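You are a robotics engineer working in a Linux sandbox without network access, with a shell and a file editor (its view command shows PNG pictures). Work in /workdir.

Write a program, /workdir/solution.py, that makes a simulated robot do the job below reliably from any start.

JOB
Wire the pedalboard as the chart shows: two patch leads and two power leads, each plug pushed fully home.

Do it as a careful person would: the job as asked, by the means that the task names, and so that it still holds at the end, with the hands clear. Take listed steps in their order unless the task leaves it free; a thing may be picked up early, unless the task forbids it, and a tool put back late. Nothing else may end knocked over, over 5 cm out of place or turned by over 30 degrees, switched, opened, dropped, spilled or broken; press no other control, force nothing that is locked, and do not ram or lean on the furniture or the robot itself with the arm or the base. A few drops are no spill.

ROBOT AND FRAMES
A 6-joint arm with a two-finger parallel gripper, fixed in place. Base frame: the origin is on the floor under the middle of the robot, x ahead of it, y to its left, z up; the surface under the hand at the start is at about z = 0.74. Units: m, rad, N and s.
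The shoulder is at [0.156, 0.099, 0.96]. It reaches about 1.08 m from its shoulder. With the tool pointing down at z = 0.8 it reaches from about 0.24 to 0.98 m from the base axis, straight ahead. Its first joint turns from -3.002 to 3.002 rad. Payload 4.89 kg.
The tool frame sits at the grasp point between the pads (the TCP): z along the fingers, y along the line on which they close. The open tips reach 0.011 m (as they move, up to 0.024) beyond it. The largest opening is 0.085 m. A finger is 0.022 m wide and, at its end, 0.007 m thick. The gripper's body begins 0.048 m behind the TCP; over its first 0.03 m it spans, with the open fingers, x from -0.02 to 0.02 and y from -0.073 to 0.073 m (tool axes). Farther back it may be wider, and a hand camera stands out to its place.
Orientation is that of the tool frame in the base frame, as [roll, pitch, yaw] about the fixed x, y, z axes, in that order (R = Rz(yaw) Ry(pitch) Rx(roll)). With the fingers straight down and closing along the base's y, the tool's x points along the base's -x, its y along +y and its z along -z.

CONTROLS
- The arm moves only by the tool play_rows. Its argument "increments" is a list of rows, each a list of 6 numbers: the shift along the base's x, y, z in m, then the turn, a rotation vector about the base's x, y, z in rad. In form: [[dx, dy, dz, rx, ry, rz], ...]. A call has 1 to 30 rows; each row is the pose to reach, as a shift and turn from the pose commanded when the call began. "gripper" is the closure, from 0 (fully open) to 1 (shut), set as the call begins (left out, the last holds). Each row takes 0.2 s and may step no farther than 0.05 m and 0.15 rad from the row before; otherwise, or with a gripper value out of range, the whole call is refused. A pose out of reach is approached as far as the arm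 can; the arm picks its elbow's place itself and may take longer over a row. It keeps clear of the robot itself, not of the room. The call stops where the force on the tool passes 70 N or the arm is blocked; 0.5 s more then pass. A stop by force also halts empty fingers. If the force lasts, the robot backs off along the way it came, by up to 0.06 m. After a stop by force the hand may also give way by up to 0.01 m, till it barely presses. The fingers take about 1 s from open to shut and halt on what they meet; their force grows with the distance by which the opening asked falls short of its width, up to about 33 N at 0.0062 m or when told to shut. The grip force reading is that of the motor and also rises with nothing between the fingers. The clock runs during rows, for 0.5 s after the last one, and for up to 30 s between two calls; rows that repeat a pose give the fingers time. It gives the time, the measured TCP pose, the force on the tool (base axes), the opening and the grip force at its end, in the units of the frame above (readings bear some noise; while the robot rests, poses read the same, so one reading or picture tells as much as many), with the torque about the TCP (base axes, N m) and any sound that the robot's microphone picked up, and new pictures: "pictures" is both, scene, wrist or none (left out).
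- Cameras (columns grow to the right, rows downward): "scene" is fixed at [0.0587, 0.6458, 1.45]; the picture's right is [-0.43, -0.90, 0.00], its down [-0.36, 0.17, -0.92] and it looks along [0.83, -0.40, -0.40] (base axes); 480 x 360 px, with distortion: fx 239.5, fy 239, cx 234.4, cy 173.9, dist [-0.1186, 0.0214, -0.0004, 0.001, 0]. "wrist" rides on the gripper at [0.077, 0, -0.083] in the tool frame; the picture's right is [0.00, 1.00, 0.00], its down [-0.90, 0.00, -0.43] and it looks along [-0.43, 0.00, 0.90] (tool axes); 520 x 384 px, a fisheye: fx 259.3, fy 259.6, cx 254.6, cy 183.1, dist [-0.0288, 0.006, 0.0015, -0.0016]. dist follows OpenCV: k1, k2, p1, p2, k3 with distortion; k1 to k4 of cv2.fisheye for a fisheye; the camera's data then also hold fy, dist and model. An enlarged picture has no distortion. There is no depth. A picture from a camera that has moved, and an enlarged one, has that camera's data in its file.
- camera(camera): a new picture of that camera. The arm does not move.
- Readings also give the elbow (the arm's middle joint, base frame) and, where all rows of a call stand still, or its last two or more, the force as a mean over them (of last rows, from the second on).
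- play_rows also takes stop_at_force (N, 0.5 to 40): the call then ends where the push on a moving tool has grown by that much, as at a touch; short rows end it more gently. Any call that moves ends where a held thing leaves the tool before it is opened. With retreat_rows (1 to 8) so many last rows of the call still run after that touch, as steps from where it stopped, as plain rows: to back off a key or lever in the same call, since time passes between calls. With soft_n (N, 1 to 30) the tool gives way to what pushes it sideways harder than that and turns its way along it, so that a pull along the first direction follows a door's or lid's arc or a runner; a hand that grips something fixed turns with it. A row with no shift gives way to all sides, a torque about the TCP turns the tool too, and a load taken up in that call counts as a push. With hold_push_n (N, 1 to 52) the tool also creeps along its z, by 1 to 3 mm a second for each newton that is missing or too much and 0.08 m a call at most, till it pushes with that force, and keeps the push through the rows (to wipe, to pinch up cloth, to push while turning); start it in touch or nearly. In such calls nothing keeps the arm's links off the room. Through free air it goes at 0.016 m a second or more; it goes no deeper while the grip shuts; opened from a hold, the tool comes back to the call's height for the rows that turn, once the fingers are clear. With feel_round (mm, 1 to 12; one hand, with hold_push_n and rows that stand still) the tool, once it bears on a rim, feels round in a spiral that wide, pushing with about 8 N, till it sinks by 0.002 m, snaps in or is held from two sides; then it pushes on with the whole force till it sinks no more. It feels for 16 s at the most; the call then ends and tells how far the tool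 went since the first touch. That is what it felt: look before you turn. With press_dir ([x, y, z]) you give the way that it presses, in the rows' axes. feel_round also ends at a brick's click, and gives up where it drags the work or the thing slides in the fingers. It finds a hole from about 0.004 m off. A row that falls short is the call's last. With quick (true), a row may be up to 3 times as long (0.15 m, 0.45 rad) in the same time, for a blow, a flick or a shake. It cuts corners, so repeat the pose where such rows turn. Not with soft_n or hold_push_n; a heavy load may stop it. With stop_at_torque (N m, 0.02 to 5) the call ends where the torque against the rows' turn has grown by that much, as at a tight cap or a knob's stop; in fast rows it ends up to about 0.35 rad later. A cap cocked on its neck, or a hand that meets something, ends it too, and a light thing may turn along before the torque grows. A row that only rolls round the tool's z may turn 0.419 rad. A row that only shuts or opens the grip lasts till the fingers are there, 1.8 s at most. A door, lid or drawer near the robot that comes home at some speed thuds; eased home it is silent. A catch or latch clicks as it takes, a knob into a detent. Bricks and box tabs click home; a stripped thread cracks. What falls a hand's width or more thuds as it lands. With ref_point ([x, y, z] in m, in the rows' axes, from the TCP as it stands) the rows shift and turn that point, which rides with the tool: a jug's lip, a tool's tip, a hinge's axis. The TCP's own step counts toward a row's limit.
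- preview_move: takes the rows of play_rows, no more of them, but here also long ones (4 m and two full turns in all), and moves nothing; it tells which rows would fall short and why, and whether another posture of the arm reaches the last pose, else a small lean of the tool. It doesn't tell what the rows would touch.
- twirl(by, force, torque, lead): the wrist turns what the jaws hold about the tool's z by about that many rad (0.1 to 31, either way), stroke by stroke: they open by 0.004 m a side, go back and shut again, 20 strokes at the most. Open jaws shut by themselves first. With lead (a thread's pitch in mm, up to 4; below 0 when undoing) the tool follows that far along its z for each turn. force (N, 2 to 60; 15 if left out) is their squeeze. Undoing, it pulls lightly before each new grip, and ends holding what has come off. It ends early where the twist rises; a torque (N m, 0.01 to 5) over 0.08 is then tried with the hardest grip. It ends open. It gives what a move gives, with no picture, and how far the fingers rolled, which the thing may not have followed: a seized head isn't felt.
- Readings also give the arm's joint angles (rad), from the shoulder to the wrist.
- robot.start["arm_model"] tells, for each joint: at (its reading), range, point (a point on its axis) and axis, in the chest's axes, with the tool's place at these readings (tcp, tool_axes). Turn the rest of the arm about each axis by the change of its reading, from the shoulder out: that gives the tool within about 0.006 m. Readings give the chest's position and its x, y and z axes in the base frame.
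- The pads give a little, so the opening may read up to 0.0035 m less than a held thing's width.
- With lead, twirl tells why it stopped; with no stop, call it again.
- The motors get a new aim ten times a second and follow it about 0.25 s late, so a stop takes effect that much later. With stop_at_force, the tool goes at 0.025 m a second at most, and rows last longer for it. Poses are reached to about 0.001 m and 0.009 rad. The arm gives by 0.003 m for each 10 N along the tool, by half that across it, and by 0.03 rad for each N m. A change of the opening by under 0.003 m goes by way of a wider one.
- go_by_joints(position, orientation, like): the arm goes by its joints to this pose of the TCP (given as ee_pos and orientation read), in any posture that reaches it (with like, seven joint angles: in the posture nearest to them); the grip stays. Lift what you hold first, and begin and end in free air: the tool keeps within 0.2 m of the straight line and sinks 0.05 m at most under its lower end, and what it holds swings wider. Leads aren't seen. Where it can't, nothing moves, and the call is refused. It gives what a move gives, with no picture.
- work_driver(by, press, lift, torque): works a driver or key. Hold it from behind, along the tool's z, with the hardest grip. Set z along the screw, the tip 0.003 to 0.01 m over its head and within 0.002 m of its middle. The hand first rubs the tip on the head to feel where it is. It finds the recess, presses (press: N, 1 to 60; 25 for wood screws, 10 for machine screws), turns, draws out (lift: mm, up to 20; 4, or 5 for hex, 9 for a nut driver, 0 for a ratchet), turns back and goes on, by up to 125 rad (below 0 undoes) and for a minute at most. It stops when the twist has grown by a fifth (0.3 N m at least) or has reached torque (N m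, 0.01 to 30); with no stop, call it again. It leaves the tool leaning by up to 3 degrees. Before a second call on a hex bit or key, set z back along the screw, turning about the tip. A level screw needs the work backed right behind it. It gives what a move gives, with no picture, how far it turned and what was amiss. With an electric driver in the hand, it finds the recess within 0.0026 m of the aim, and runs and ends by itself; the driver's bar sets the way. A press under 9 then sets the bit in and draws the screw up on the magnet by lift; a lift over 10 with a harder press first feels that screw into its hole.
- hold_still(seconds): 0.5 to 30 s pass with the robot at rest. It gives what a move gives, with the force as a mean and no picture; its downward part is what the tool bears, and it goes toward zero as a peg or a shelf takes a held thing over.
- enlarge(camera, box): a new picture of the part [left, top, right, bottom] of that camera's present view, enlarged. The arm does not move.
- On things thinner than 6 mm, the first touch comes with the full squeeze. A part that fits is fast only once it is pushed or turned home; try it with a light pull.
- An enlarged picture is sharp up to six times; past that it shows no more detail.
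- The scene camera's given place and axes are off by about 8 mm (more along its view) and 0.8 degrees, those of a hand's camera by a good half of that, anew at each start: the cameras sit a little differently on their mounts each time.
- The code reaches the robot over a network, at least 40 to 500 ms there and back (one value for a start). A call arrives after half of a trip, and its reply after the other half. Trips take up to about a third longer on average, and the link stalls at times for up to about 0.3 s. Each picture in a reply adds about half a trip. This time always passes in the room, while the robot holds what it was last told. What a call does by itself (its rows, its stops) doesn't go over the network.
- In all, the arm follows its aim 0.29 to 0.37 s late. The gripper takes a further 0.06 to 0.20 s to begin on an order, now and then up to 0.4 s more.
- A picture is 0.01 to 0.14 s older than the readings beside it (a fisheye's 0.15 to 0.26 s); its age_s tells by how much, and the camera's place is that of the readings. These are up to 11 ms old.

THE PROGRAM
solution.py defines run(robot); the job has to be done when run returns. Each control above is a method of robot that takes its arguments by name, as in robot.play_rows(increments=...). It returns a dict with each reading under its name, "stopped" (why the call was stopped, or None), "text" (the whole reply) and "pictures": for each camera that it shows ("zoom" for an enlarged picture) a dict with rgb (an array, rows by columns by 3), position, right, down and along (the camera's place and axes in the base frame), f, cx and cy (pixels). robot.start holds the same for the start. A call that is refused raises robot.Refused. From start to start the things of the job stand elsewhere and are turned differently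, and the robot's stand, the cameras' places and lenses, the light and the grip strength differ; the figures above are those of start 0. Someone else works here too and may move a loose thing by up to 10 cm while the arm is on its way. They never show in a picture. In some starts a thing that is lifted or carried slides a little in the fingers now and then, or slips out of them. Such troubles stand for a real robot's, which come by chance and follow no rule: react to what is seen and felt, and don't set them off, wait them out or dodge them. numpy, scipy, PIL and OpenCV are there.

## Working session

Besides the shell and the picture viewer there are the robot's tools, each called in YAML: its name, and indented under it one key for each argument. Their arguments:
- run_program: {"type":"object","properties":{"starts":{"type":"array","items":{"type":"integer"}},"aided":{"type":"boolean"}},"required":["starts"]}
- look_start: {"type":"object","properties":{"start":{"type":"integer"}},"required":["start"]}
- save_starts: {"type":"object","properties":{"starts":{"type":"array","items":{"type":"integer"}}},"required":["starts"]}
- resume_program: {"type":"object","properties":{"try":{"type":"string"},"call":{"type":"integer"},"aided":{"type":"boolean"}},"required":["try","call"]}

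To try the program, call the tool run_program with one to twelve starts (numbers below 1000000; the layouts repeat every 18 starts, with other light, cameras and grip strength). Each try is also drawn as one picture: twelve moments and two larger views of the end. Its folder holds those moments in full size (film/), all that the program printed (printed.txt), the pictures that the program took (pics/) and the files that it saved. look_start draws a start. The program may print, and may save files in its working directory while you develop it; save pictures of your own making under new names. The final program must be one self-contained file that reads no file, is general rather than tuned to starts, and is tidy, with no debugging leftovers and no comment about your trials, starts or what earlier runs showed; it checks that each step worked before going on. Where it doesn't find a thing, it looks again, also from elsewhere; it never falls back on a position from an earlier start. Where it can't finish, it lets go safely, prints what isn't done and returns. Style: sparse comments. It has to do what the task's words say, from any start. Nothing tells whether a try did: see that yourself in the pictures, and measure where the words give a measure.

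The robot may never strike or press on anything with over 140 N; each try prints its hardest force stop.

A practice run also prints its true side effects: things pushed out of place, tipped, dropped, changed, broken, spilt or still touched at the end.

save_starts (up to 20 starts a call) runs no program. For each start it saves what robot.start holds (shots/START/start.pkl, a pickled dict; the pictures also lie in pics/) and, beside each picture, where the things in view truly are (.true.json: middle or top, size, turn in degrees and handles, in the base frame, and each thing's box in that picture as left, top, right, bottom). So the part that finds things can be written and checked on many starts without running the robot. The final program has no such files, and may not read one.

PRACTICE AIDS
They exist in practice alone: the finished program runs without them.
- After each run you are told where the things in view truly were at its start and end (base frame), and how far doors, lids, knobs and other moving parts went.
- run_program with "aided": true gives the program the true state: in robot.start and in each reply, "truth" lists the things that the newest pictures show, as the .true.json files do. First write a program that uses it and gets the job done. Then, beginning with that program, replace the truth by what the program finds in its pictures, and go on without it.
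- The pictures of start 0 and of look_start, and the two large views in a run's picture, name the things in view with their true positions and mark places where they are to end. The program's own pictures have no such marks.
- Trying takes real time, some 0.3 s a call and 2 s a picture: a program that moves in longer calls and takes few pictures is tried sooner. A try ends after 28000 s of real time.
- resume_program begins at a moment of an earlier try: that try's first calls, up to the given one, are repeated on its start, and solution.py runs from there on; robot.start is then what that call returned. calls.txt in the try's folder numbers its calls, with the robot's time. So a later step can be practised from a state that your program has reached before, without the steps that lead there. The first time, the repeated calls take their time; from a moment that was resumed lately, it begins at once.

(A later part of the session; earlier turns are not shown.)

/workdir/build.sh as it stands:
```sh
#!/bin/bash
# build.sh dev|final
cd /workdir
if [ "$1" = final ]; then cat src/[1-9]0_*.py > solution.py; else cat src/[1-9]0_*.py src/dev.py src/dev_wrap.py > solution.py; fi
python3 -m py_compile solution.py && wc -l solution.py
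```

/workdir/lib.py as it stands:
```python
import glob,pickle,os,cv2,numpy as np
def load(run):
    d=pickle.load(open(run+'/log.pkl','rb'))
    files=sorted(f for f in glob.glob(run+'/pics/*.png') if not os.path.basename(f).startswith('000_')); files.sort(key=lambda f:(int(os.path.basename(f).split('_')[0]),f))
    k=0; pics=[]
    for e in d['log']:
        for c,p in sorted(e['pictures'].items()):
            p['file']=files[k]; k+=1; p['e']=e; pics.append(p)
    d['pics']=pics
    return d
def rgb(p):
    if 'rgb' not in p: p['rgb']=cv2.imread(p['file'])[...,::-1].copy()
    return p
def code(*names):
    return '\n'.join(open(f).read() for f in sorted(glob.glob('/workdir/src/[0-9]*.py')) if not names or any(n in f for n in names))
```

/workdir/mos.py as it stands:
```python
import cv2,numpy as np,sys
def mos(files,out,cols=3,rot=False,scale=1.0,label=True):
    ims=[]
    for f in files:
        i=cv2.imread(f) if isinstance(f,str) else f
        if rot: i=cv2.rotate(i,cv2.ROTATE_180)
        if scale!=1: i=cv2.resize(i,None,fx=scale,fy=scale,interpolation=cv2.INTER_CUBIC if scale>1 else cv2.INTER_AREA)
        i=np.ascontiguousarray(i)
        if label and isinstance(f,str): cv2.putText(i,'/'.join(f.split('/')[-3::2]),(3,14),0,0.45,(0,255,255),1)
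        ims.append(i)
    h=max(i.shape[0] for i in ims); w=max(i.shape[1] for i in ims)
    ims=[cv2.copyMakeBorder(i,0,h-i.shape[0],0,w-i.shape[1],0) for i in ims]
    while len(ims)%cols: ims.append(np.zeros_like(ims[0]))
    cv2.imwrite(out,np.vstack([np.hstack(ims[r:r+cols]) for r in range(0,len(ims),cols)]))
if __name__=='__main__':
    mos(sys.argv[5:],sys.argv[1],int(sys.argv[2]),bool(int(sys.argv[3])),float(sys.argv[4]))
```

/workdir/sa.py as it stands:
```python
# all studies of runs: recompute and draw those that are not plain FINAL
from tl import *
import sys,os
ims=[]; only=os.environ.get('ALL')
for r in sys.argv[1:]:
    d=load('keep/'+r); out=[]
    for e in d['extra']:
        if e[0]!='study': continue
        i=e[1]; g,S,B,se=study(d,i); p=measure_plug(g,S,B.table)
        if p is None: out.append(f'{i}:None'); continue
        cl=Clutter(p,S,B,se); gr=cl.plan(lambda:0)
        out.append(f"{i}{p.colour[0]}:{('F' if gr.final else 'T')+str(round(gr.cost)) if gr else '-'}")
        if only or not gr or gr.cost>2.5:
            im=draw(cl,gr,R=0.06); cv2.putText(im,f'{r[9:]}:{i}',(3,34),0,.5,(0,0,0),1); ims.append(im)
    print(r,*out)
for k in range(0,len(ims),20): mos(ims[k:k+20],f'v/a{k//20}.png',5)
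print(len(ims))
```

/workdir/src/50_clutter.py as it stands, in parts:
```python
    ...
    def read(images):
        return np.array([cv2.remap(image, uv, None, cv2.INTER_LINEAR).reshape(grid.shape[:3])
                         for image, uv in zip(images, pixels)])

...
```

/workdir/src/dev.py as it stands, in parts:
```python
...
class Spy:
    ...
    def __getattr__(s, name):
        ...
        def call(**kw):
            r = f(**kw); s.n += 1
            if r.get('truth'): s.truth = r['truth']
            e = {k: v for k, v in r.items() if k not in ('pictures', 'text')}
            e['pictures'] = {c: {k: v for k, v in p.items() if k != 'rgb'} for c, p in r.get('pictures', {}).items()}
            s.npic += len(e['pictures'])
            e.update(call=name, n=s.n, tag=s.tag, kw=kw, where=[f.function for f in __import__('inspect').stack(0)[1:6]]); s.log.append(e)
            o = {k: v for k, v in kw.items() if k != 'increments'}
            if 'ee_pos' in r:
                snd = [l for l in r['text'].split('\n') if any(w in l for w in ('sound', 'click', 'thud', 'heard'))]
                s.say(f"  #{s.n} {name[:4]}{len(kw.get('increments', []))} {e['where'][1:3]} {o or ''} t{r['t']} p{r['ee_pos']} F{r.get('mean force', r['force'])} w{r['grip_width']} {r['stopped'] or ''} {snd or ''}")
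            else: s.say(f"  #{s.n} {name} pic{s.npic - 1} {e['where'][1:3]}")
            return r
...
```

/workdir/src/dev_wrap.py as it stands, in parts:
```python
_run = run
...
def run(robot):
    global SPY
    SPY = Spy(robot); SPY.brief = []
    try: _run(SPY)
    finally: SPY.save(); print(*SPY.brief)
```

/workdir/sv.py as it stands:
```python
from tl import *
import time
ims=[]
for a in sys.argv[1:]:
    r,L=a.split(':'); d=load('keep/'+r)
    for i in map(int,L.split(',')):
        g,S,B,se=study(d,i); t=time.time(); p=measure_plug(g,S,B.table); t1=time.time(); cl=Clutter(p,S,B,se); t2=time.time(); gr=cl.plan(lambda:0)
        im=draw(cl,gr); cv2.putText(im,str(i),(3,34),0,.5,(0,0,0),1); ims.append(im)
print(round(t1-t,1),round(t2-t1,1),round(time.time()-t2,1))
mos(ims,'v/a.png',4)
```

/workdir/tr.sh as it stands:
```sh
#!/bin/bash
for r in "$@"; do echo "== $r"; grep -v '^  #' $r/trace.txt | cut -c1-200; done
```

View /workdir/v/a.png

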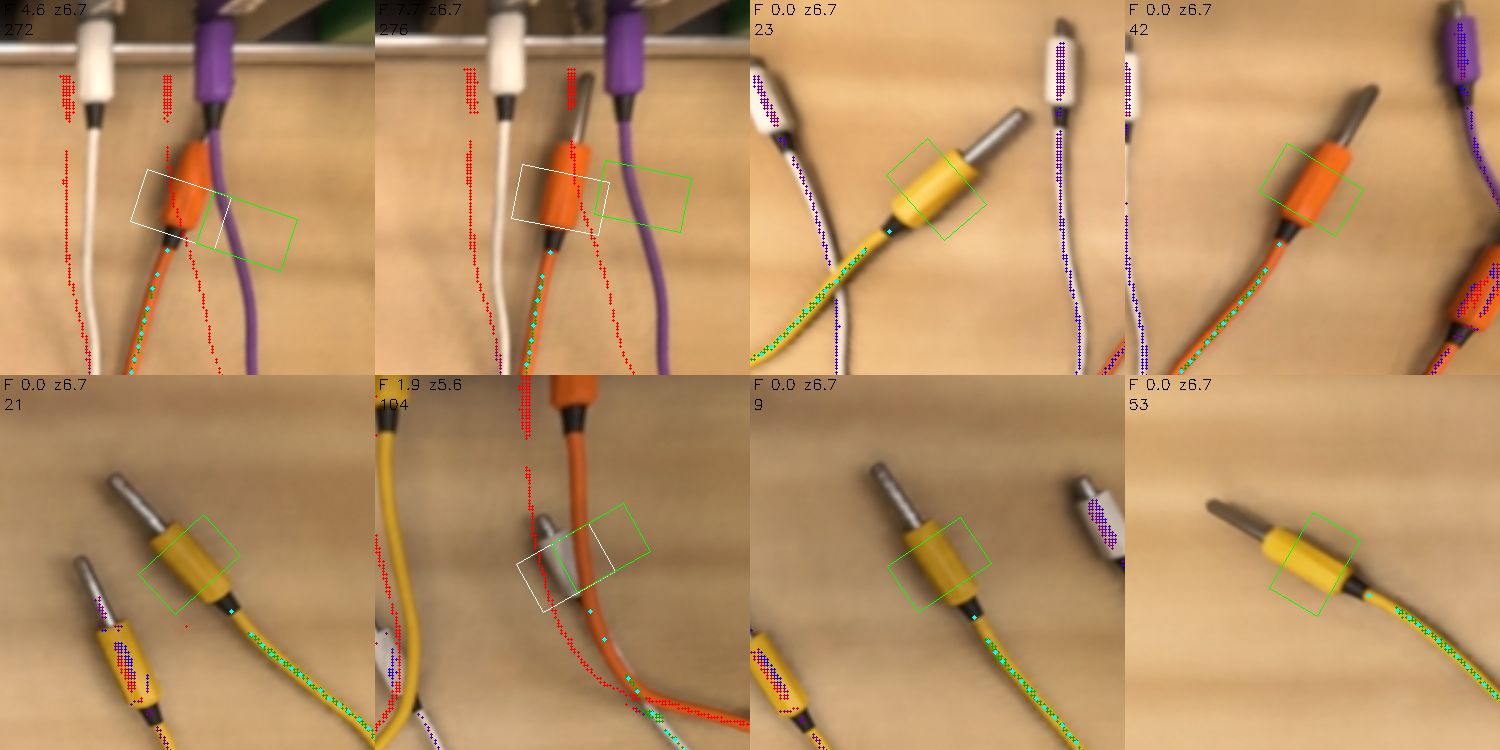

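```bash
cd /workdir; python3 - <<'E'
s=open('src/dev.py').read()
s=s.replace("            if r.get('truth')","            if r.get('t', 0) > 800: raise TimeoutError\n            if r.get('truth')")
open('src/dev.py','w').write(s)
s=open('src/dev_wrap.py').read()
s=s.replace("    try: _run(SPY)\n","    try: _run(SPY)\n    except TimeoutError: print('CAP')\n")
open('src/dev_wrap.py','w').write(s)
E
./build.sh dev
```

```text
1223 solution.py
```

run_program:
  starts: [2,0,16,5]
  aided: true

```text
start 2: the program ran to its end; ended at 801 s after 416 calls; force stops 0; side effects: none; picture: runs/011_start2/film.png
truly, at the start (base frame, m): yellow patch lead middle [0.654, 0.13, 0.743]; yellow patch plug middle [0.755, 0.18, 0.747], turned -85.0 degrees; yellow patch plug middle [0.762, 0.1, 0.747], turned -85.0 degrees; white power lead middle [0.757, 0.047, 0.743]; white power plug middle [0.861, 0.085, 0.746], turned -98.0 degrees; orange patch lead middle [0.736, -0.12, 0.744]; orange patch plug middle [0.837, -0.071, 0.747], turned -85.0 degrees; orange patch plug middle [0.844, -0.15, 0.747], turned -85.0 degrees; purple power lead middle [0.727, -0.362, 0.743]; purple power plug middle [0.801, -0.285, 0.746], turned -66.0 degrees; purple power plug middle [0.833, -0.358, 0.746], turned -66.0 degrees
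truly, at the end (base frame, m): yellow patch lead middle [0.838, -0.017, 0.774]; yellow patch plug middle [0.901, 0.061, 0.781], turned -87.0 degrees; yellow patch plug middle [0.904, 0.005, 0.781], turned -88.0 degrees; white power lead middle [0.775, -0.104, 0.76]; white power plug middle [0.899, -0.027, 0.781], turned -85.0 degrees; white power plug middle [0.798, -0.23, 0.746], turned -160.0 degrees; orange patch lead middle [0.813, -0.147, 0.77]; orange patch plug middle [0.907, -0.058, 0.781], turned -87.0 degrees; orange patch plug middle [0.915, -0.225, 0.781], turned -88.0 degrees; purple power lead middle [0.727, -0.362, 0.743]; purple power plug middle [0.801, -0.285, 0.746], turned -66.0 degrees; purple power plug middle [0.833, -0.358, 0.746], turned -66.0 degrees; pedalboard middle [0.983, -0.079, 0.781], turned -87.0 degrees; wiring chart middle [1.216, -0.042, 0.873], turned -90.0 degrees
Trying again: the yellow plug would not go into ('chorus', 'IN')
Trying again: something was in the way of the yellow plug
Trying again: something was in the way of the white plug
Trying again: something was in the way of the white plug
Trying again: something was in the way of the white plug
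Trying again: the white plug was not caught cleanly
CAP
yT y y yT yT y o o wes wes wT w wes wTe wTe wTe

start 0: the program ran to its end; ended at 718 s after 350 calls; force stops 0; side effects: none; picture: runs/011_start0/film.png
truly, at the start (base frame, m): yellow patch lead middle [0.708, 0.332, 0.744]; yellow patch plug middle [0.806, 0.388, 0.747], turned -81.0 degrees; yellow patch plug middle [0.818, 0.309, 0.747], turned -81.0 degrees; white power lead middle [0.645, 0.098, 0.743]; white power plug middle [0.698, 0.19, 0.746], turned -52.0 degrees; white power plug middle [0.747, 0.127, 0.746], turned -52.0 degrees; orange patch lead middle [0.578, -0.04, 0.744]; orange patch plug middle [0.662, 0.035, 0.747], turned -69.0 degrees; orange patch plug middle [0.69, -0.04, 0.747], turned -69.0 degrees; purple power lead middle [0.626, -0.197, 0.743]; purple power plug middle [0.727, -0.164, 0.746], turned -94.0 degrees; purple power plug middle [0.721, -0.244, 0.746], turned -94.0 degrees; tailpiece stud middle [0.68, -0.402, 0.756], turned -90.0 degrees; tailpiece stud middle [0.68, -0.458, 0.756], turned -90.0 degrees; parts board middle [0.75, -0.43, 0.751], turned -90.0 degrees
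truly, at the end (base frame, m): yellow patch lead middle [0.698, 0.141, 0.77]; yellow patch plug middle [0.803, 0.173, 0.781], turned -91.0 degrees; yellow patch plug middle [0.802, 0.117, 0.781], turned -90.0 degrees; white power lead middle [0.699, 0.048, 0.767]; white power plug middle [0.795, 0.086, 0.781], turned -91.0 degrees; white power plug middle [0.794, -0.009, 0.781], turned -91.0 degrees; orange patch lead middle [0.703, -0.028, 0.766]; orange patch plug middle [0.801, 0.054, 0.781], turned -90.0 degrees; orange patch plug middle [0.799, -0.113, 0.781], turned -91.0 degrees; purple power lead middle [0.697, -0.094, 0.766]; purple power plug middle [0.794, -0.049, 0.781], turned -91.0 degrees; purple power plug middle [0.793, -0.144, 0.781], turned -91.0 degrees; pedalboard middle [0.876, 0.029, 0.781], turned -91.0 degrees
All eight plugs are home.
yT y y o o wTe w wes p p

start 16: the program ran to its end; ended at 512 s after 318 calls; force stops 0; side effects: none; picture: runs/011_start16/film.png
truly, at the start (base frame, m): yellow patch lead middle [0.634, 0.154, 0.745]; yellow patch plug middle [0.709, 0.238, 0.747], turned -63.0 degrees; yellow patch plug middle [0.746, 0.167, 0.747], turned -63.0 degrees; white power lead middle [0.685, 0.089, 0.743]; white power plug middle [0.792, 0.108, 0.746], turned -101.0 degrees; white power plug middle [0.771, 0.031, 0.746], turned -102.0 degrees; orange patch lead middle [0.64, -0.008, 0.744]; orange patch plug middle [0.751, -0.033, 0.747], turned -122.0 degrees; orange patch plug middle [0.709, -0.093, 0.747], turned -121.0 degrees; purple power lead middle [0.711, -0.268, 0.743]; purple power plug middle [0.802, -0.213, 0.746], turned -81.0 degrees; purple power plug middle [0.814, -0.293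, 0.746], turned -81.0 degrees; tailpiece stud middle [0.73, -0.452, 0.756], turned -90.0 degrees; tailpiece stud middle [0.73, -0.508, 0.756], turned -90.0 degrees
truly, at the end (base frame, m): yellow patch lead middle [0.742, 0.156, 0.769]; yellow patch plug middle [0.845, 0.19, 0.781], turned -87.0 degrees; yellow patch plug middle [0.848, 0.134, 0.781], turned -87.0 degrees; white power lead middle [0.751, 0.049, 0.761]; white power plug middle [0.843, 0.103, 0.781], turned -87.0 degrees; white power plug middle [0.849, 0.008, 0.781], turned -87.0 degrees; orange patch lead middle [0.759, -0.017, 0.768]; orange patch plug middle [0.852, 0.072, 0.781], turned -86.0 degrees; orange patch plug middle [0.861, -0.095, 0.781], turned -87.0 degrees; purple power lead middle [0.758, -0.083, 0.766]; purple power plug middle [0.851, -0.032, 0.781], turned -87.0 degrees; purple power plug middle [0.857, -0.127, 0.781], turned -86.0 degrees; pedalboard middle [0.928, 0.052, 0.781], turned -87.0 degrees
All eight plugs are home.
y y o o w w p p

start 5: the program ran to its end; ended at 612 s after 315 calls; force stops 0; side effects: none; picture: runs/011_start5/film.png
truly, at the start (base frame, m): yellow patch lead middle [0.66, 0.119, 0.743]; yellow patch plug middle [0.754, 0.181, 0.747], turned -77.0 degrees; yellow patch plug middle [0.772, 0.103, 0.747], turned -77.0 degrees; white power lead middle [0.74, 0.074, 0.742]; white power plug middle [0.846, 0.117, 0.746], turned -122.0 degrees; white power plug middle [0.803, 0.049, 0.746], turned -122.0 degrees; orange patch lead middle [0.702, -0.184, 0.745]; orange patch plug middle [0.79, -0.116, 0.747], turned -73.0 degrees; orange patch plug middle [0.815, -0.191, 0.747], turned -74.0 degrees; purple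 power lead middle [0.715, -0.278, 0.743]; purple power plug middle [0.821, -0.263, 0.746], turned -104.0 degrees; purple power plug middle [0.801, -0.34, 0.746], turned -104.0 degrees; pedalboard middle [0.98, -0.075, 0.781], turned -91.0 degrees
truly, at the end (base frame, m): yellow patch lead middle [0.811, 0.015, 0.767]; yellow patch plug middle [0.907, 0.069, 0.781], turned -91.0 degrees; yellow patch plug middle [0.906, 0.013, 0.781], turned -91.0 degrees; white power lead middle [0.811, -0.036, 0.769]; white power plug middle [0.899, -0.017, 0.781], turned -92.0 degrees; white power plug middle [0.897, -0.112, 0.781], turned -91.0 degrees; orange patch lead middle [0.806, -0.13, 0.765]; orange patch plug middle [0.905, -0.048, 0.781], turned -91.0 degrees; orange patch plug middle [0.902, -0.216, 0.781], turned -92.0 degrees; purple power lead middle [0.8, -0.196, 0.763]; purple power plug middle [0.897, -0.152, 0.781], turned -91.0 degrees; purple power plug middle [0.895, -0.247, 0.781], turned -91.0 degrees
All eight plugs are home.
y y o o w w p p
```

```bash
cd /workdir; cp -r runs/011_* keep/; ./tr.sh keep/011_start2 | grep -v "^ *locate" | cut -c1-170
```

```text
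== keep/011_start2
BOARD [ 0.9141 -0.0824  0.7812] 2.7 [-0.6, -3.2, 0.2, -2.7, -1.9, 0.9]
FIND pic8 yellow(l188 d153 z6.7 yaw-3 pit0 s1.3) yellow(l268 d157 z6.7 yaw7 pit0 s1.3)
STUDY pic9 yellow(l189 d155 z6.7 yaw3 pit0 s0.0) err[-1.0, -0.1, -0.4] 0.6 tilt90 like 1.47 trace 15 balls 686
PLAN TOW along58 lean0 bottom5.4 entry[0.0, 0.0] slide[-8.0, 18.0] turn0 cost10.1
TAKE 0.0135
FIND pic14 yellow(l269 d159 z6.7 yaw-3 pit0 s1.5) yellow(l205 d163 z6.7 yaw7 pit0 s1.3)
STUDY pic15 yellow(l206 d163 z6.7 yaw4 pit0 s0.0) err[-1.2, -0.2, -0.4] 0.2 tilt90 like 1.43 trace 17 balls 582
PLAN FINAL along45 lean12 bottom0.8 entry[0.0, 0.0] slide[0.0, 0.0] turn0 cost0.8
TAKE 0.0132
LINEUP pic19 ('chorus', 'IN') ring [0.0, -0.2, 0.4] slip -1.1 err[-0.6, 0.2, 0.5] -0.3 tilt94 w 0.0132
PUSH -2.7:-0.2 1.3:4.7 5.0:3.0 10.5:7.1 16.4:12.1 24.1:19.0 side -0.2 1.0
!! TROUBLE press the yellow plug would not go into ('chorus', 'IN') #64
FIND pic23 yellow(l207 d159 z6.7 yaw7 pit0 s1.5) yellow(l265 d152 z6.7 yaw-3 pit0 s1.5)
STUDY pic24 yellow(l266 d152 z6.7 yaw-1 pit0 s0.0) err[-1.0, 0.5, -0.4] 0.2 tilt90 like 1.36 trace 16 balls 475
PLAN FINAL along48 lean12 bottom0.8 entry[0.0, 0.0] slide[0.0, 0.0] turn0 cost0.6
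TAKE 0.0133
LINEUP pic28 ('fuzz', 'OUT') ring [-0.0, 0.1, 0.5] slip 0.5 err[0.2, 0.2, -0.1] -0.4 tilt90 w 0.0133
PUSH -2.6:-0.0 3.4:-0.0 7.2:0.7 14.0:2.7 20.0:4.4 28.5:9.1 29.4:8.9 31.1:8.9 31.7:9.3 31.9:9.2 32.1:15.7 side -1.6 2.5
GAP pic31 ('fuzz', 'OUT') -0.8
FIND pic32 yellow(l191 d132 z6.7 yaw17 pit0 s1.5)
STUDY pic33 yellow(l190 d134 z6.7 yaw16 pit0 s0.0) err[-1.0, 0.1, -0.4] 0.0 tilt90 like 1.13 trace 13 balls 645
PLAN TOW along15 lean0 bottom0.8 entry[0.0, 0.0] slide[0.0, 10.0] turn-16 cost11.7
!! TROUBLE take something was in the way of the yellow plug #121
FIND pic39 yellow(l192 d141 z6.7 yaw127 pit0 s1.2)
STUDY pic40 yellow(l188 d139 z9.2 yaw122 pit-7 s0.0) err[-0.5, 1.2, -0.1] 5.8 tilt84 like 1.36 trace 20 balls 780
PLAN TOW along47 lean0 bottom5.4 entry[0.0, 0.0] slide[-30.0, -0.0] turn-61 cost10.3
TAKE 0.0135
FIND pic45 yellow(l211 d141 z6.7 yaw107 pit0 s1.5)
STUDY pic46 yellow(l211 d142 z6.7 yaw107 pit0 s0.0) err[-0.3, 1.3, -0.4] -0.3 tilt90 like 1.15 trace 16 balls 513
PLAN FINAL along48 lean12 bottom0.8 entry[0.0, 0.0] slide[0.0, 0.0] turn0 cost1.7
TAKE 0.0142
LINEUP pic50 ('chorus', 'IN') ring [0.0, -0.1, 0.7] slip 0.5 err[0.7, 0.3, 0.3] -0.0 tilt90 w 0.0142
PUSH -3.2:0.5 2.1:0.3 5.5:0.8 12.9:2.7 19.7:3.3 26.9:10.6 29.1:10.2 29.5:9.7 31.2:9.7 32.2:10.5 32.2:15.1 side -0.5 0.7
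GAP pic53 ('chorus', 'IN') -1.1
FIND pic54 orange(l-66 d83 z6.7 yaw-3 pit0 s1.3) orange(l16 d86 z6.7 yaw7 pit0 s1.3)
STUDY pic55 orange(l-65 d84 z6.7 yaw3 pit0 s0.0) err[-1.2, -0.5, -0.4] 0.6 tilt90 like 1.42 trace 16 balls 420
PLAN FINAL along48 lean12 bottom0.8 entry[0.0, 0.0] slide[0.0, 0.0] turn0 cost0.0
TAKE 0.0133
LINEUP pic59 ('delay', 'IN') ring [0.0, -0.1, 0.4] slip 0.6 err[-0.6, -0.2, -0.1] 0.0 tilt90 w 0.0133
PUSH -2.5:-0.0 2.5:-0.4 6.4:0.7 11.8:2.6 18.9:4.4 27.0:8.8 28.5:9.1 29.4:8.7 31.0:9.0 31.4:10.6 31.3:18.0 side 1.7 1.7
GAP pic62 ('delay', 'IN') -0.8
FIND pic63 orange(l7 d84 z6.7 yaw47 pit0 s1.2)
STUDY pic64 orange(l6 d84 z6.7 yaw42 pit0 s0.0) err[-1.8, 0.2, -0.4] 0.4 tilt90 like 1.36 trace 21 balls 687
PLAN FINAL along48 lean12 bottom0.8 entry[0.0, 0.0] slide[0.0, 0.0] turn0 cost0.0
TAKE 0.014
LINEUP pic68 ('chorus', 'OUT') ring [0.0, -0.1, 0.4] slip 0.8 err[-0.4, 0.7, -0.9] -0.2 tilt90 w 0.014
PUSH -2.6:0.1 2.1:-0.1 5.3:1.0 12.1:0.8 18.7:3.0 27.4:8.9 28.8:8.4 29.3:8.9 30.3:9.1 31.5:8.9 32.2:14.0 side -0.6 1.8
GAP pic71 ('chorus', 'OUT') -0.8
FIND pic73 white(l167 d43 z5.6 yaw-13 pit-0 s1.2) white(l92 d60 z5.6 yaw-13 pit-0 s1.1)
STUDY pic74 white(l91 d60 z5.6 yaw-11 pit-0 s0.0) err[-0.7, -0.5, -0.4] 1.2 tilt90 like 1.11 trace 17 balls 1023
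PLAN FINAL along28 lean12 bottom0.8 entry[-24.0, 4.0] slide[-18.0, 8.0] turn0 cost3.9
!! TROUBLE take something was in the way of the white plug #266
FIND pic81 white(l168 d42 z5.6 yaw-13 pit-0 s1.3) white(l90 d59 z5.6 yaw-13 pit-0 s1.2)
STUDY pic82 white(l92 d61 z5.6 yaw-11 pit-0 s0.0) err[-0.7, -0.6, -0.4] 0.8 tilt90 like 1.19 trace 15 balls 1029
PLAN FINAL along28 lean12 bottom0.8 entry[-24.0, -0.0] slide[-18.0, 8.0] turn0 cost4.1
!! TROUBLE take something was in the way of the white plug #283
FIND pic88 white(l172 d43 z5.6 yaw-3 pit0 s1.2) white(l91 d60 z5.6 yaw-13 pit-0 s1.1)
STUDY pic89 white(l169 d44 z5.6 yaw-10 pit-0 s0.0) err[-0.5, -0.8, -0.4] 0.2 tilt90 like 1.36 trace 17 balls 526
PLAN TOW along69 lean0 bottom0.4 entry[0.0, 0.0] slide[-18.0, 10.0] turn0 cost11.9
TAKE 0.0026
FIND pic93 white(l186 d60 z5.6 yaw-3 pit0 s1.3) white(l90 d60 z5.6 yaw-13 pit-0 s1.3)
STUDY pic94 white(l182 d60 z5.6 yaw-7 pit-0 s0.0) err[-1.3, -0.8, -0.4] 0.0 tilt90 like 1.35 trace 16 balls 471
PLAN FINAL along28 lean12 bottom0.8 entry[0.0, 0.0] slide[0.0, 0.0] turn0 cost2.1
TAKE 0.0113
LINEUP pic98 ('chorus', '9V') ring [0.0, -0.0, 0.6] slip -0.5 err[0.0, 0.7, 0.5] -0.0 tilt90 w 0.0113
PUSH -2.8:-0.2 2.3:1.3 4.9:4.4 6.6:7.7 8.8:6.0 9.7:6.1 10.9:7.2 10.9:11.2 side 0.2 1.7
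GAP pic101 ('chorus', '9V') -0.3
FIND pic103 white(l78 d60 z5.6 yaw37 pit0 s1.2)
STUDY pic104 white(l78 d62 z5.6 yaw33 pit0 s0.0) err[-1.3, 0.6, -0.4] -1.5 tilt90 like 0.97 trace 21 balls 922
PLAN FINAL along28 lean20 bottom0.8 entry[-8.0, 32.0] slide[-7.0, 7.0] turn0 cost6.7
!! TROUBLE take something was in the way of the white plug #350
FIND pic113 white(l72 d50 z5.6 yaw57 pit0 s1.4)
STUDY pic114 white(l71 d53 z5.6 yaw58 pit0 s0.0) err[-1.0, 0.7, -0.4] 6.5 tilt90 like 0.96 trace 14 balls 731
PLAN TOW along102 lean0 bottom0.4 entry[-16.0, -12.0] slide[-61.0, -34.0] turn0 cost17.8
!! TROUBLE take the white plug was not caught cleanly #373
FIND pic122 white(l75 d52 z5.6 yaw47 pit0 s1.4)
STUDY pic123 white(l76 d53 z5.6 yaw43 pit0 s0.0) err[-1.3, 0.6, -0.4] -2.8 tilt90 like 1.08 trace 20 balls 851
PLAN TOW along151 lean0 bottom0.4 entry[-16.0, -0.0] slide[-39.0, 11.0] turn0 cost19.6
TAKE 0.0031
FIND pic127 white(l56 d63 z5.6 yaw27 pit0 s1.3)
STUDY pic128 white(l57 d64 z5.6 yaw26 pit0 s0.0) err[-1.1, -0.2, -0.4] -0.5 tilt90 like 0.92 trace 21 balls 878
PLAN TOW along116 lean0 bottom0.4 entry[-0.0, 8.0] slide[-77.0, -22.0] turn0 cost19.4
TAKE 0.0029
```

View /workdir/runs/011_start2/film.png

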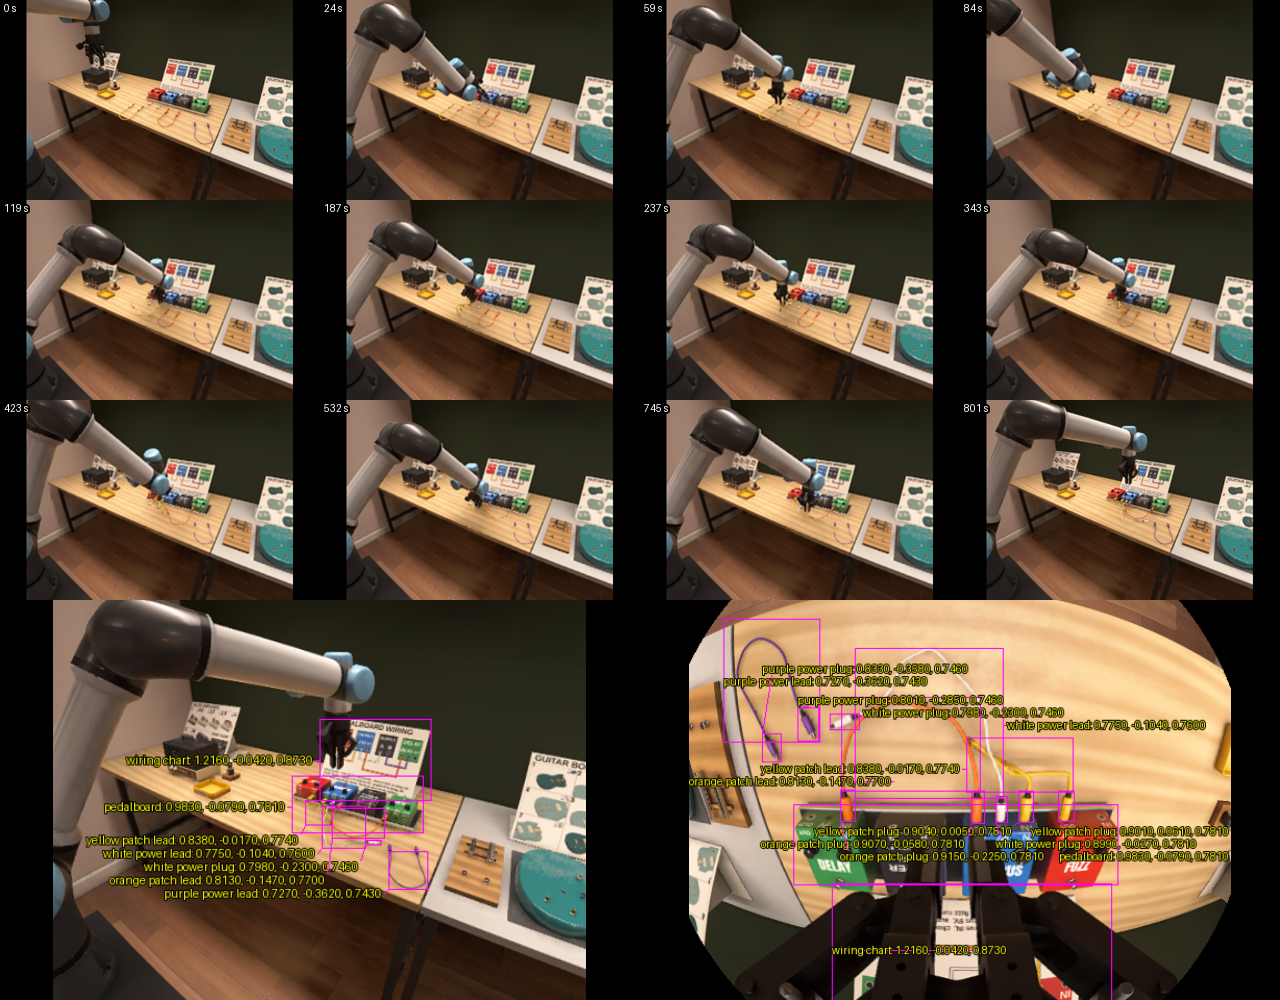

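```bash
cd /workdir; python3 sv.py 011_start2:9,15,33,40,74,82,89,94,104,114,123,128; grep -E "^  #(5[0-9]|6[0-4]|11[6-9]|12[01]|26[2-6]|28[0-3]|34[6-9]|350) " keep/011_start2/trace.txt | cut -c1-230
```

```text
3.3 1.3 0.3
  #50 enlarge pic18 ['take', 'g']
  #51 play10 ['take', 'g'] {'stop_at_force': 5} t97.5 p[0.7404, 0.115, 0.7812] F[-0.42, 0.08, 0.12] w0.0212  
  #52 play6 ['take', 'g'] {'stop_at_force': 4} t99.5 p[0.74, 0.1159, 0.7668] F[0.1, -0.6, -0.2] w0.0212  
  #53 play3 ['grip', 'take'] {'gripper': 1.0} t101.3 p[0.74, 0.116, 0.7669] F[-0.17, 0.03, 0.07] w0.0132  
  #54 play4 ['slide', 'g'] {'stop_at_force': 5} t102.8 p[0.7399, 0.1157, 0.7723] F[0.02, -0.07, 0.03] w0.0132  
  #55 play8 ['carry', 'g'] {'stop_at_force': 5} t112.8 p[0.8478, 0.0006, 0.8005] F[0.6, -0.1, -0.2] w0.0132  
  #56 play4 ['line_up', 'g']  t114.4 p[0.8478, 0.0006, 0.8007] F[0.06, 0.16, -0.36] w0.0132  
  #57 enlarge pic19 ['line_up', 'g']
  #58 play5 ['push', 'g']  t116.4 p[0.8592, 0.0027, 0.8016] F[0.15, 0.26, -0.34] w0.0132  
  #59 play4 ['push', 'g']  t118.0 p[0.8633, 0.0029, 0.8009] F[-4.68, -0.08, -1.81] w0.0132  
  #60 play3 ['push', 'g']  t119.4 p[0.8671, 0.0026, 0.7999] F[-3.02, -0.3, -4.79] w0.0132  
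  #61 play4 ['push', 'g']  t120.9 p[0.8726, 0.003, 0.7997] F[-7.15, 1.04, -1.85] w0.0132  
  #62 play4 ['push', 'g']  t122.5 p[0.8787, 0.0034, 0.8002] F[-12.1, -0.71, -0.9] w0.0132  
  #63 play5 ['push', 'g']  t124.2 p[0.8865, 0.0038, 0.8007] F[-18.93, -1.1, 0.98] w0.0132  
  #64 play14 ['shift', 'press']  t127.8 p[0.8524, 0.002, 0.8005] F[0.4, -0.1, -0.5] w0.0132  
  #116 play9 ['travel', 'look_down']  t226.2 p[0.825, 0.1764, 0.8914] F[0.23, 0.11, 0.23] w0.0189  
  #117 enlarge pic35 ['look_down', 'study']
  #118 play10 ['travel', 'take'] {'gripper': 0.8312941176470589} t233.3 p[0.7998, 0.111, 0.8178] F[0.13, 0.1, -0.38] w0.0137  
  #119 enlarge pic36 ['take', 'g']
  #120 play11 ['take', 'g'] {'stop_at_force': 5} t236.8 p[0.8017, 0.1113, 0.776] F[0.06, 0.16, -0.19] w0.0137  
  #121 play5 ['take', 'g'] {'stop_at_force': 4} t238.4 p[0.8022, 0.1106, 0.7705] F[0.3, 0.3, 0.8] w0.0137 stopped in row 4: the force on the tool changed by as much as was asked; the commanded pose now lies on the row's line, as f
  #262 play9 ['travel', 'look_down']  t489.8 p[0.9081, -0.0631, 0.8915] F[-0.36, 0.08, 0.4] w0.0193  
  #263 enlarge pic76 ['look_down', 'study']
  #264 play10 ['travel', 'take'] {'gripper': 0.7745882352941177} t497.0 p[0.8151, 0.0153, 0.82] F[0.24, -0.06, -0.38] w0.0193  
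  #265 enlarge pic77 ['take', 'g']
  #266 play15 ['take', 'g'] {'stop_at_force': 5} t501.4 p[0.8346, 0.0075, 0.7783] F[-2.3, -0.1, -0.3] w0.0193 stopped in row 15: the force on the tool changed by as much as was asked; the commanded pose now lies on the row's line,
  #280 enlarge pic84 ['look_down', 'study']
  #281 play10 ['travel', 'take'] {'gripper': 0.7745882352941177} t527.3 p[0.8148, 0.011, 0.8206] F[0.2, 0.24, -0.04] w0.0193  
  #282 enlarge pic85 ['take', 'g']
  #283 play15 ['take', 'g'] {'stop_at_force': 5} t531.8 p[0.8362, 0.0063, 0.7772] F[-3.0, -0.6, -0.7] w0.0193 stopped in row 15: the force on the tool changed by as much as was asked; the commanded pose now lies on the row's line,
  #346 play9 ['travel', 'look_down']  t644.6 p[0.9099, -0.0777, 0.8904] F[-0.24, 0.1, 0.49] w0.0167  
  #347 enlarge pic106 ['look_down', 'study']
  #348 play11 ['travel', 'take'] {'gripper': 0.7745882352941177} t652.3 p[0.8107, 0.006, 0.821] F[-0.09, 0.03, -0.03] w0.0187  
  #349 enlarge pic107 ['take', 'g']
  #350 play17 ['take', 'g'] {'stop_at_force': 5} t657.0 p[0.834, -0.0113, 0.7768] F[-2.7, 1.9, 0.0] w0.0183 stopped in row 17: the force on the tool changed by as much as was asked; the commanded pose now lies on the row's line, a
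```

View /workdir/v/a.png

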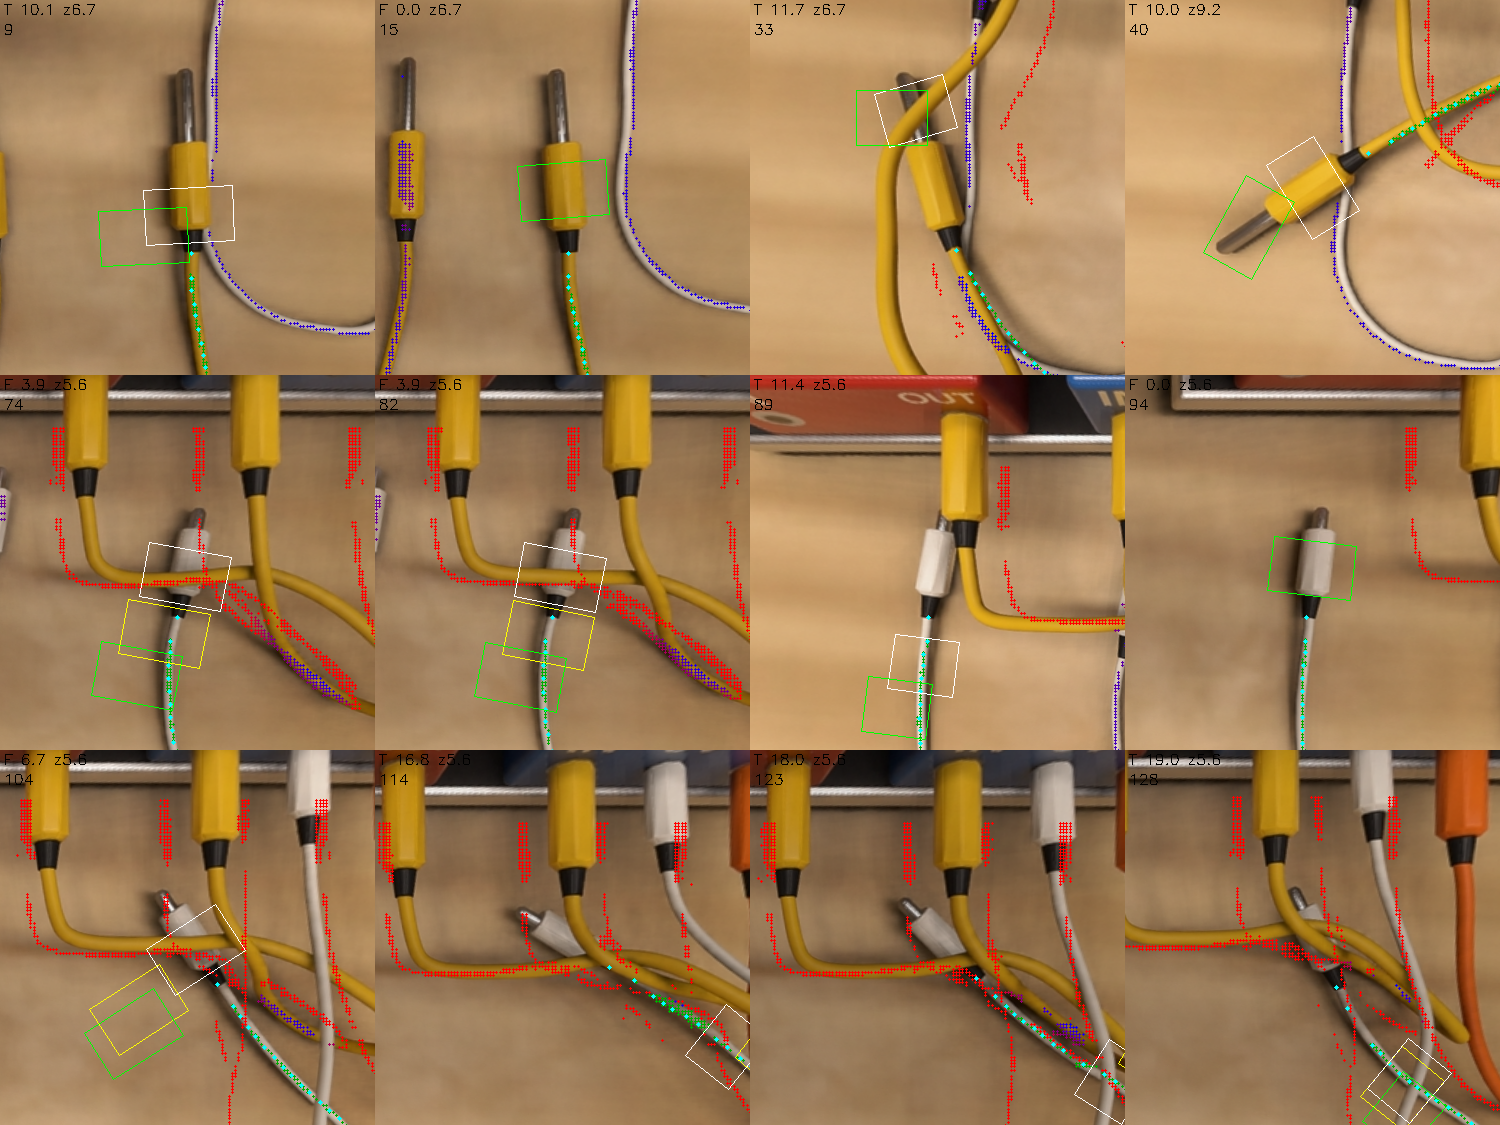

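```bash
cd /workdir; cat > br.sh <<'E'
#!/bin/bash
# brief trace
for r in "$@"; do echo "== $r"; grep -v '^  #' $r/trace.txt | grep -vE '^(locate|FIND|TAKE|BOARD)' | python3 -c "
import sys,re
out=''
for l in sys.stdin:
    l=l.strip(); w=l.split()
    if w[0]=='STUDY': out+='\n'+re.sub(r' s0.0| trace.*| pit-?0|pic|, ',' ',l[6:]).replace('  ',' ')
    elif w[0]=='PLAN': out+=' |'+re.sub(r'entry\[-?0.0, -?0.0\]|slide\[-?0.0, -?0.0\]|turn0|lean12|bottom0.8|\.0','',l[5:]).replace('  ',' ').replace('  ',' ')
    elif w[0]=='LINEUP': out+='\n   '+w[1]+' '+l[l.index('slip'):].replace(', ',' ')
    elif w[0]=='PUSH': out+=' P '+' '.join(w[-6:-3])
    elif w[0]=='GAP': out+=' g'+w[-1]
    else: out+=' '+l[:80]
print(out[1:])"; done
E
chmod +x br.sh; ./br.sh keep/011_start0 keep/011_start16 keep/011_start5
```

```text
== keep/011_start0
 9 yellow(l277 d3 z6.7 yaw10 ) err[-1.3 0.5 -0.1] 0.3 tilt90 like 1.42  |TOW along93 lean0 bottom0.4 slide[-27, 14] cost11.7
 14 yellow(l285 d32 z6.7 yaw8 ) err[-1.5 1.3 -0.1] -0.1 tilt90 like 1.42  |FINAL along48  cost0.5
   pic18 slip 0.9 err[-0.8 0.2 0.4] 0.4 tilt90 w 0.0135 P 30.1:9.1 31.2:9.4 31.1:14.3 g-0.9
 24 yellow(l259 d91 z6.7 yaw50 ) err[-0.7 0.7 -0.1] 0.5 tilt90 like 1.42  |FINAL along48  cost0
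   pic28 slip -0.2 err[1.0 -0.5 0.5] 0.3 tilt90 w 0.0138 P 31.1:9.8 31.6:11.3 31.9:14.2 g-0.9
 33 orange(l-74 d126 z6.7 yaw21 ) err[-1.1 0.7 -0.1] -0.2 tilt90 like 1.45  |FINAL along48  cost0
   pic37 slip 0.0 err[-0.2 -0.2 0.5] 0.5 tilt90 w 0.0132 P 31.1:9.3 31.6:9.6 31.7:16.0 g-0.5
 42 orange(l-3 d146 z6.7 yaw62 ) err[-0.2 1.2 -0.1] 0.3 tilt90 like 1.34  |FINAL along56  cost1.2
   pic46 slip -0.3 err[1.2 -0.0 -0.4] 0.3 tilt90 w 0.0141 P 31.5:9.7 32.2:12.6 32.2:14.8 g-0.7
 52 white(l97 d62 z5.6 yaw39 ) err[-1.0 0.9 -0.2] 0.3 tilt90 like 1.43  |TOW along70 lean0 bottom0.4 entry[-8, -8] slide[-7, 7] turn-39 cost12.8
 56 white(l60 d62 z5.6 yaw4 ) err[-0.8 0.3 -0.2] -0.2 tilt90 like 1.4  |FINAL along28  cost1.8
   pic60 slip -0.3 err[0.7 0.4 -0.2] 0.3 tilt91 w 0.0113 P 9.9:6.3 10.7:6.1 10.8:12.3 g-0.2
 65 white(l158 d110 z5.6 yaw55 ) err[-0.5 1.8 -0.2] 0.1 tilt90 like 1.24  |FINAL along24 entry[-16, -16] slide[-10, 0] cost3
   pic69 slip -1.1 err[1.2 0.6 -0.1] 0.3 tilt90 w 0.0118 P 10.9:6.7 11.0:10.6 11.0:13.5 g-0.7
 74 purple(l-193 d78 z5.6 yaw-4 ) err[-1.2 0.8 -0.2] -0.5 tilt90 like 1.49  |FINAL along24  cost0
   pic78 slip 0.5 err[-0.7 -0.2 0.9] 0.4 tilt90 w 0.0107 P 10.0:5.9 11.2:6.2 11.3:11.8 g-0.5
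 83 purple(l-268 d81 z5.6 yaw-46 ) err[-1.7 -0.1 -0.2] -0.7 tilt90 like 1.59  |FINAL along24  cost0
   pic87 slip 0.9 err[-0.7 0.3 0.6] 0.2 tilt90 w 0.0111 P 11.4:6.4 11.5:6.9 11.6:12.6 g-0.6 g-0.4 g-0.5 g-0.2 g-0.3 g-0.2 g-0.5 g-0.2 g-0.6
== keep/011_start16
 8 yellow(l121 d117 z6.7 yaw23 ) err[-1.6 0.2 -0.3] -0.5 tilt89 like 1.39  |FINAL along48  cost0
   pic12 slip 0.4 err[-0.3 -0.2 -0.1] -0.5 tilt89 w 0.0133 P 29.4:10.0 30.3:9.9 30.6:13.1 g-0.7
 18 yellow(l209 d137 z6.7 yaw55 ) err[-0.9 1.1 -0.3] -0.3 tilt90 like 1.32  |FINAL along48  cost0
   pic22 slip -0.3 err[0.7 0.1 -0.5] -0.5 tilt90 w 0.0145 P 30.7:9.7 30.8:12.8 30.8:17.3 g-0.6
 30 orange(l-68 d122 z6.7 yaw-36 ) err[-0.9 -1.2 -0.3] -0.2 tilt90 like 1.39  |FINAL along48  cost0
   pic34 slip 0.5 err[-0.2 0.2 -0.2] 0.2 tilt90 w 0.0134 P 29.5:9.5 30.2:8.8 30.4:13.8 g-0.5
 39 orange(l-124 d159 z6.7 yaw-70 ) err[-0.6 -0.4 -0.3] 0.4 tilt90 like 1.33  |FINAL along48  cost0
   pic43 slip -0.2 err[0.0 -0.1 -0.6] 0.1 tilt90 w 0.0136 P 30.1:9.1 30.5:11.9 30.5:14.9 g-0.5
 48 white(l-11 d90 z5.6 yaw-15 ) err[-1.0 -0.2 -0.4] 0.0 tilt90 like 1.27  |FINAL along24  cost0
   pic52 slip 0.0 err[-0.7 0.0 -0.6] 0.2 tilt90 w 0.0113 P 9.2:5.9 9.7:6.9 9.8:11.1 g-0.4
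 60 white(l65 d61 z5.6 yaw9 ) err[-0.5 0.3 -0.4] -0.0 tilt90 like 1.21  |FINAL along24 lean20  cost2.2
   pic64 slip -0.3 err[0.1 0.2 -0.5] 0.4 tilt90 w 0.0112 P 9.9:5.9 10.0:8.9 10.0:14.3 g-0.1
 69 purple(l-257 d73 z5.6 yaw6 ) err[-1.1 -0.7 -0.4] -0.2 tilt90 like 1.54  |FINAL along24  cost0
   pic73 slip -0.4 err[-0.3 0.2 -0.1] 0.4 tilt90 w 0.0111 P 9.9:5.8 10.4:8.4 10.6:12.2 g-0.4
 78 purple(l-319 d69 z5.6 yaw-60 ) err[-0.0 -0.7 -0.4] -0.7 tilt90 like 1.57  |FINAL along24  cost0
   pic82 slip -0.5 err[-0.1 0.4 0.4] -0.5 tilt90 w 0.0115 P 9.7:6.3 9.9:7.9 9.9:12.3 g-0.2 g0.0 g-0.3 g-0.1 g-0.3 g0.0 g0.0 g-0.1 g-0.1
== keep/011_start5
 9 yellow(l171 d154 z6.7 yaw14 ) err[-1.6 0.6 -0.2] -0.2 tilt90 like 1.32  |FINAL along48  cost0
   pic13 slip 1.6 err[-1.2 0.4 -0.0] -0.1 tilt90 w 0.0134 P 31.2:9.3 31.4:9.1 31.4:14.3 g-0.8
 19 yellow(l242 d159 z6.7 yaw70 ) err[0.0 0.8 -0.2] 0.4 tilt90 like 1.23  |FINAL along48  cost0
   pic23 slip 0.2 err[0.4 -0.1 0.5] -0.1 tilt90 w 0.0135 P 30.8:9.0 31.3:9.1 31.8:13.7 g-0.7
 28 orange(l-47 d129 z6.7 yaw19 ) err[-0.5 1.2 -0.1] 0.6 tilt90 like 1.38  |FINAL along48  cost0
   pic32 slip 0.4 err[0.3 0.2 -0.3] 0.1 tilt90 w 0.0132 P 31.4:8.9 31.8:12.7 31.9:16.7 g-0.6
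 37 orange(l-112 d95 z6.7 yaw-41 ) err[-1.1 0.4 -0.1] -0.2 tilt90 like 1.36  |FINAL along48  cost0
   pic41 slip 0.8 err[-0.1 -0.4 0.3] -0.3 tilt90 w 0.0138 P 31.5:9.4 31.6:9.8 32.5:13.5 g-0.6
 46 white(l122 d109 z5.6 yaw-32 ) err[-0.8 0.8 -0.2] -0.7 tilt90 like 1.43  |FINAL along24  cost0
   pic50 slip 0.6 err[-0.2 -0.0 0.1] -0.2 tilt90 w 0.011 P 11.5:6.4 11.4:9.9 11.5:12.4 g-0.4
 55 white(l191 d51 z5.6 yaw15 ) err[-0.4 1.1 -0.2] -0.6 tilt90 like 1.25  |FINAL along28  cost0.4
   pic59 slip -0.5 err[1.1 0.2 0.2] 0.8 tilt90 w 0.0109 P 10.8:6.8 10.8:9.9 10.8:13.5 g-0.4
 64 purple(l-190 d86 z5.6 yaw-13 ) err[-1.6 0.8 -0.2] -0.1 tilt90 like 1.48  |FINAL along24  cost0
   pic68 slip 0.5 err[0.5 0.6 0.4] -0.1 tilt90 w 0.0111 P 11.0:5.9 11.2:9.0 11.2:14.1 g-0.5
 73 purple(l-264 d101 z5.6 yaw-50 ) err[-1.5 -0.1 -0.2] -0.7 tilt90 like 1.54  |FINAL along24  cost0
   pic77 slip -0.7 err[0.2 -0.3 0.3] -0.2 tilt92 w 0.0114 P 10.2:6.2 10.5:9.2 10.6:12.0 g0.2 g0.0 g-0.4 g-0.2 g-0.2 g-0.1 g-0.4 g-0.2 g0.2
```

```bash
cd /workdir; python3 - <<'E'
from tl import *
d=load('keep/011_start2')
mos([d['pics'][i]['file'] for i in (18,19,28,50)],'v/a.png',4,True,0.7)
for e in d['log'][57:63]: print(e['n'],e['force'],e['moment'])
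E
```

```text
58 [0.3, -0.3, 0.1] [0.03, 0.02, 0.0]
59 [-4.7, -1.2, -2.2] [-0.01, 0.2, 0.01]
60 [-3.6, 1.0, -5.7] [0.01, 0.29, 0.02]
61 [-7.4, 0.9, -1.5] [0.01, 0.26, 0.07]
62 [-12.9, -0.9, -0.3] [-0.03, 0.44, 0.04]
63 [-18.3, -1.3, 1.3] [-0.01, 0.59, -0.04]
```

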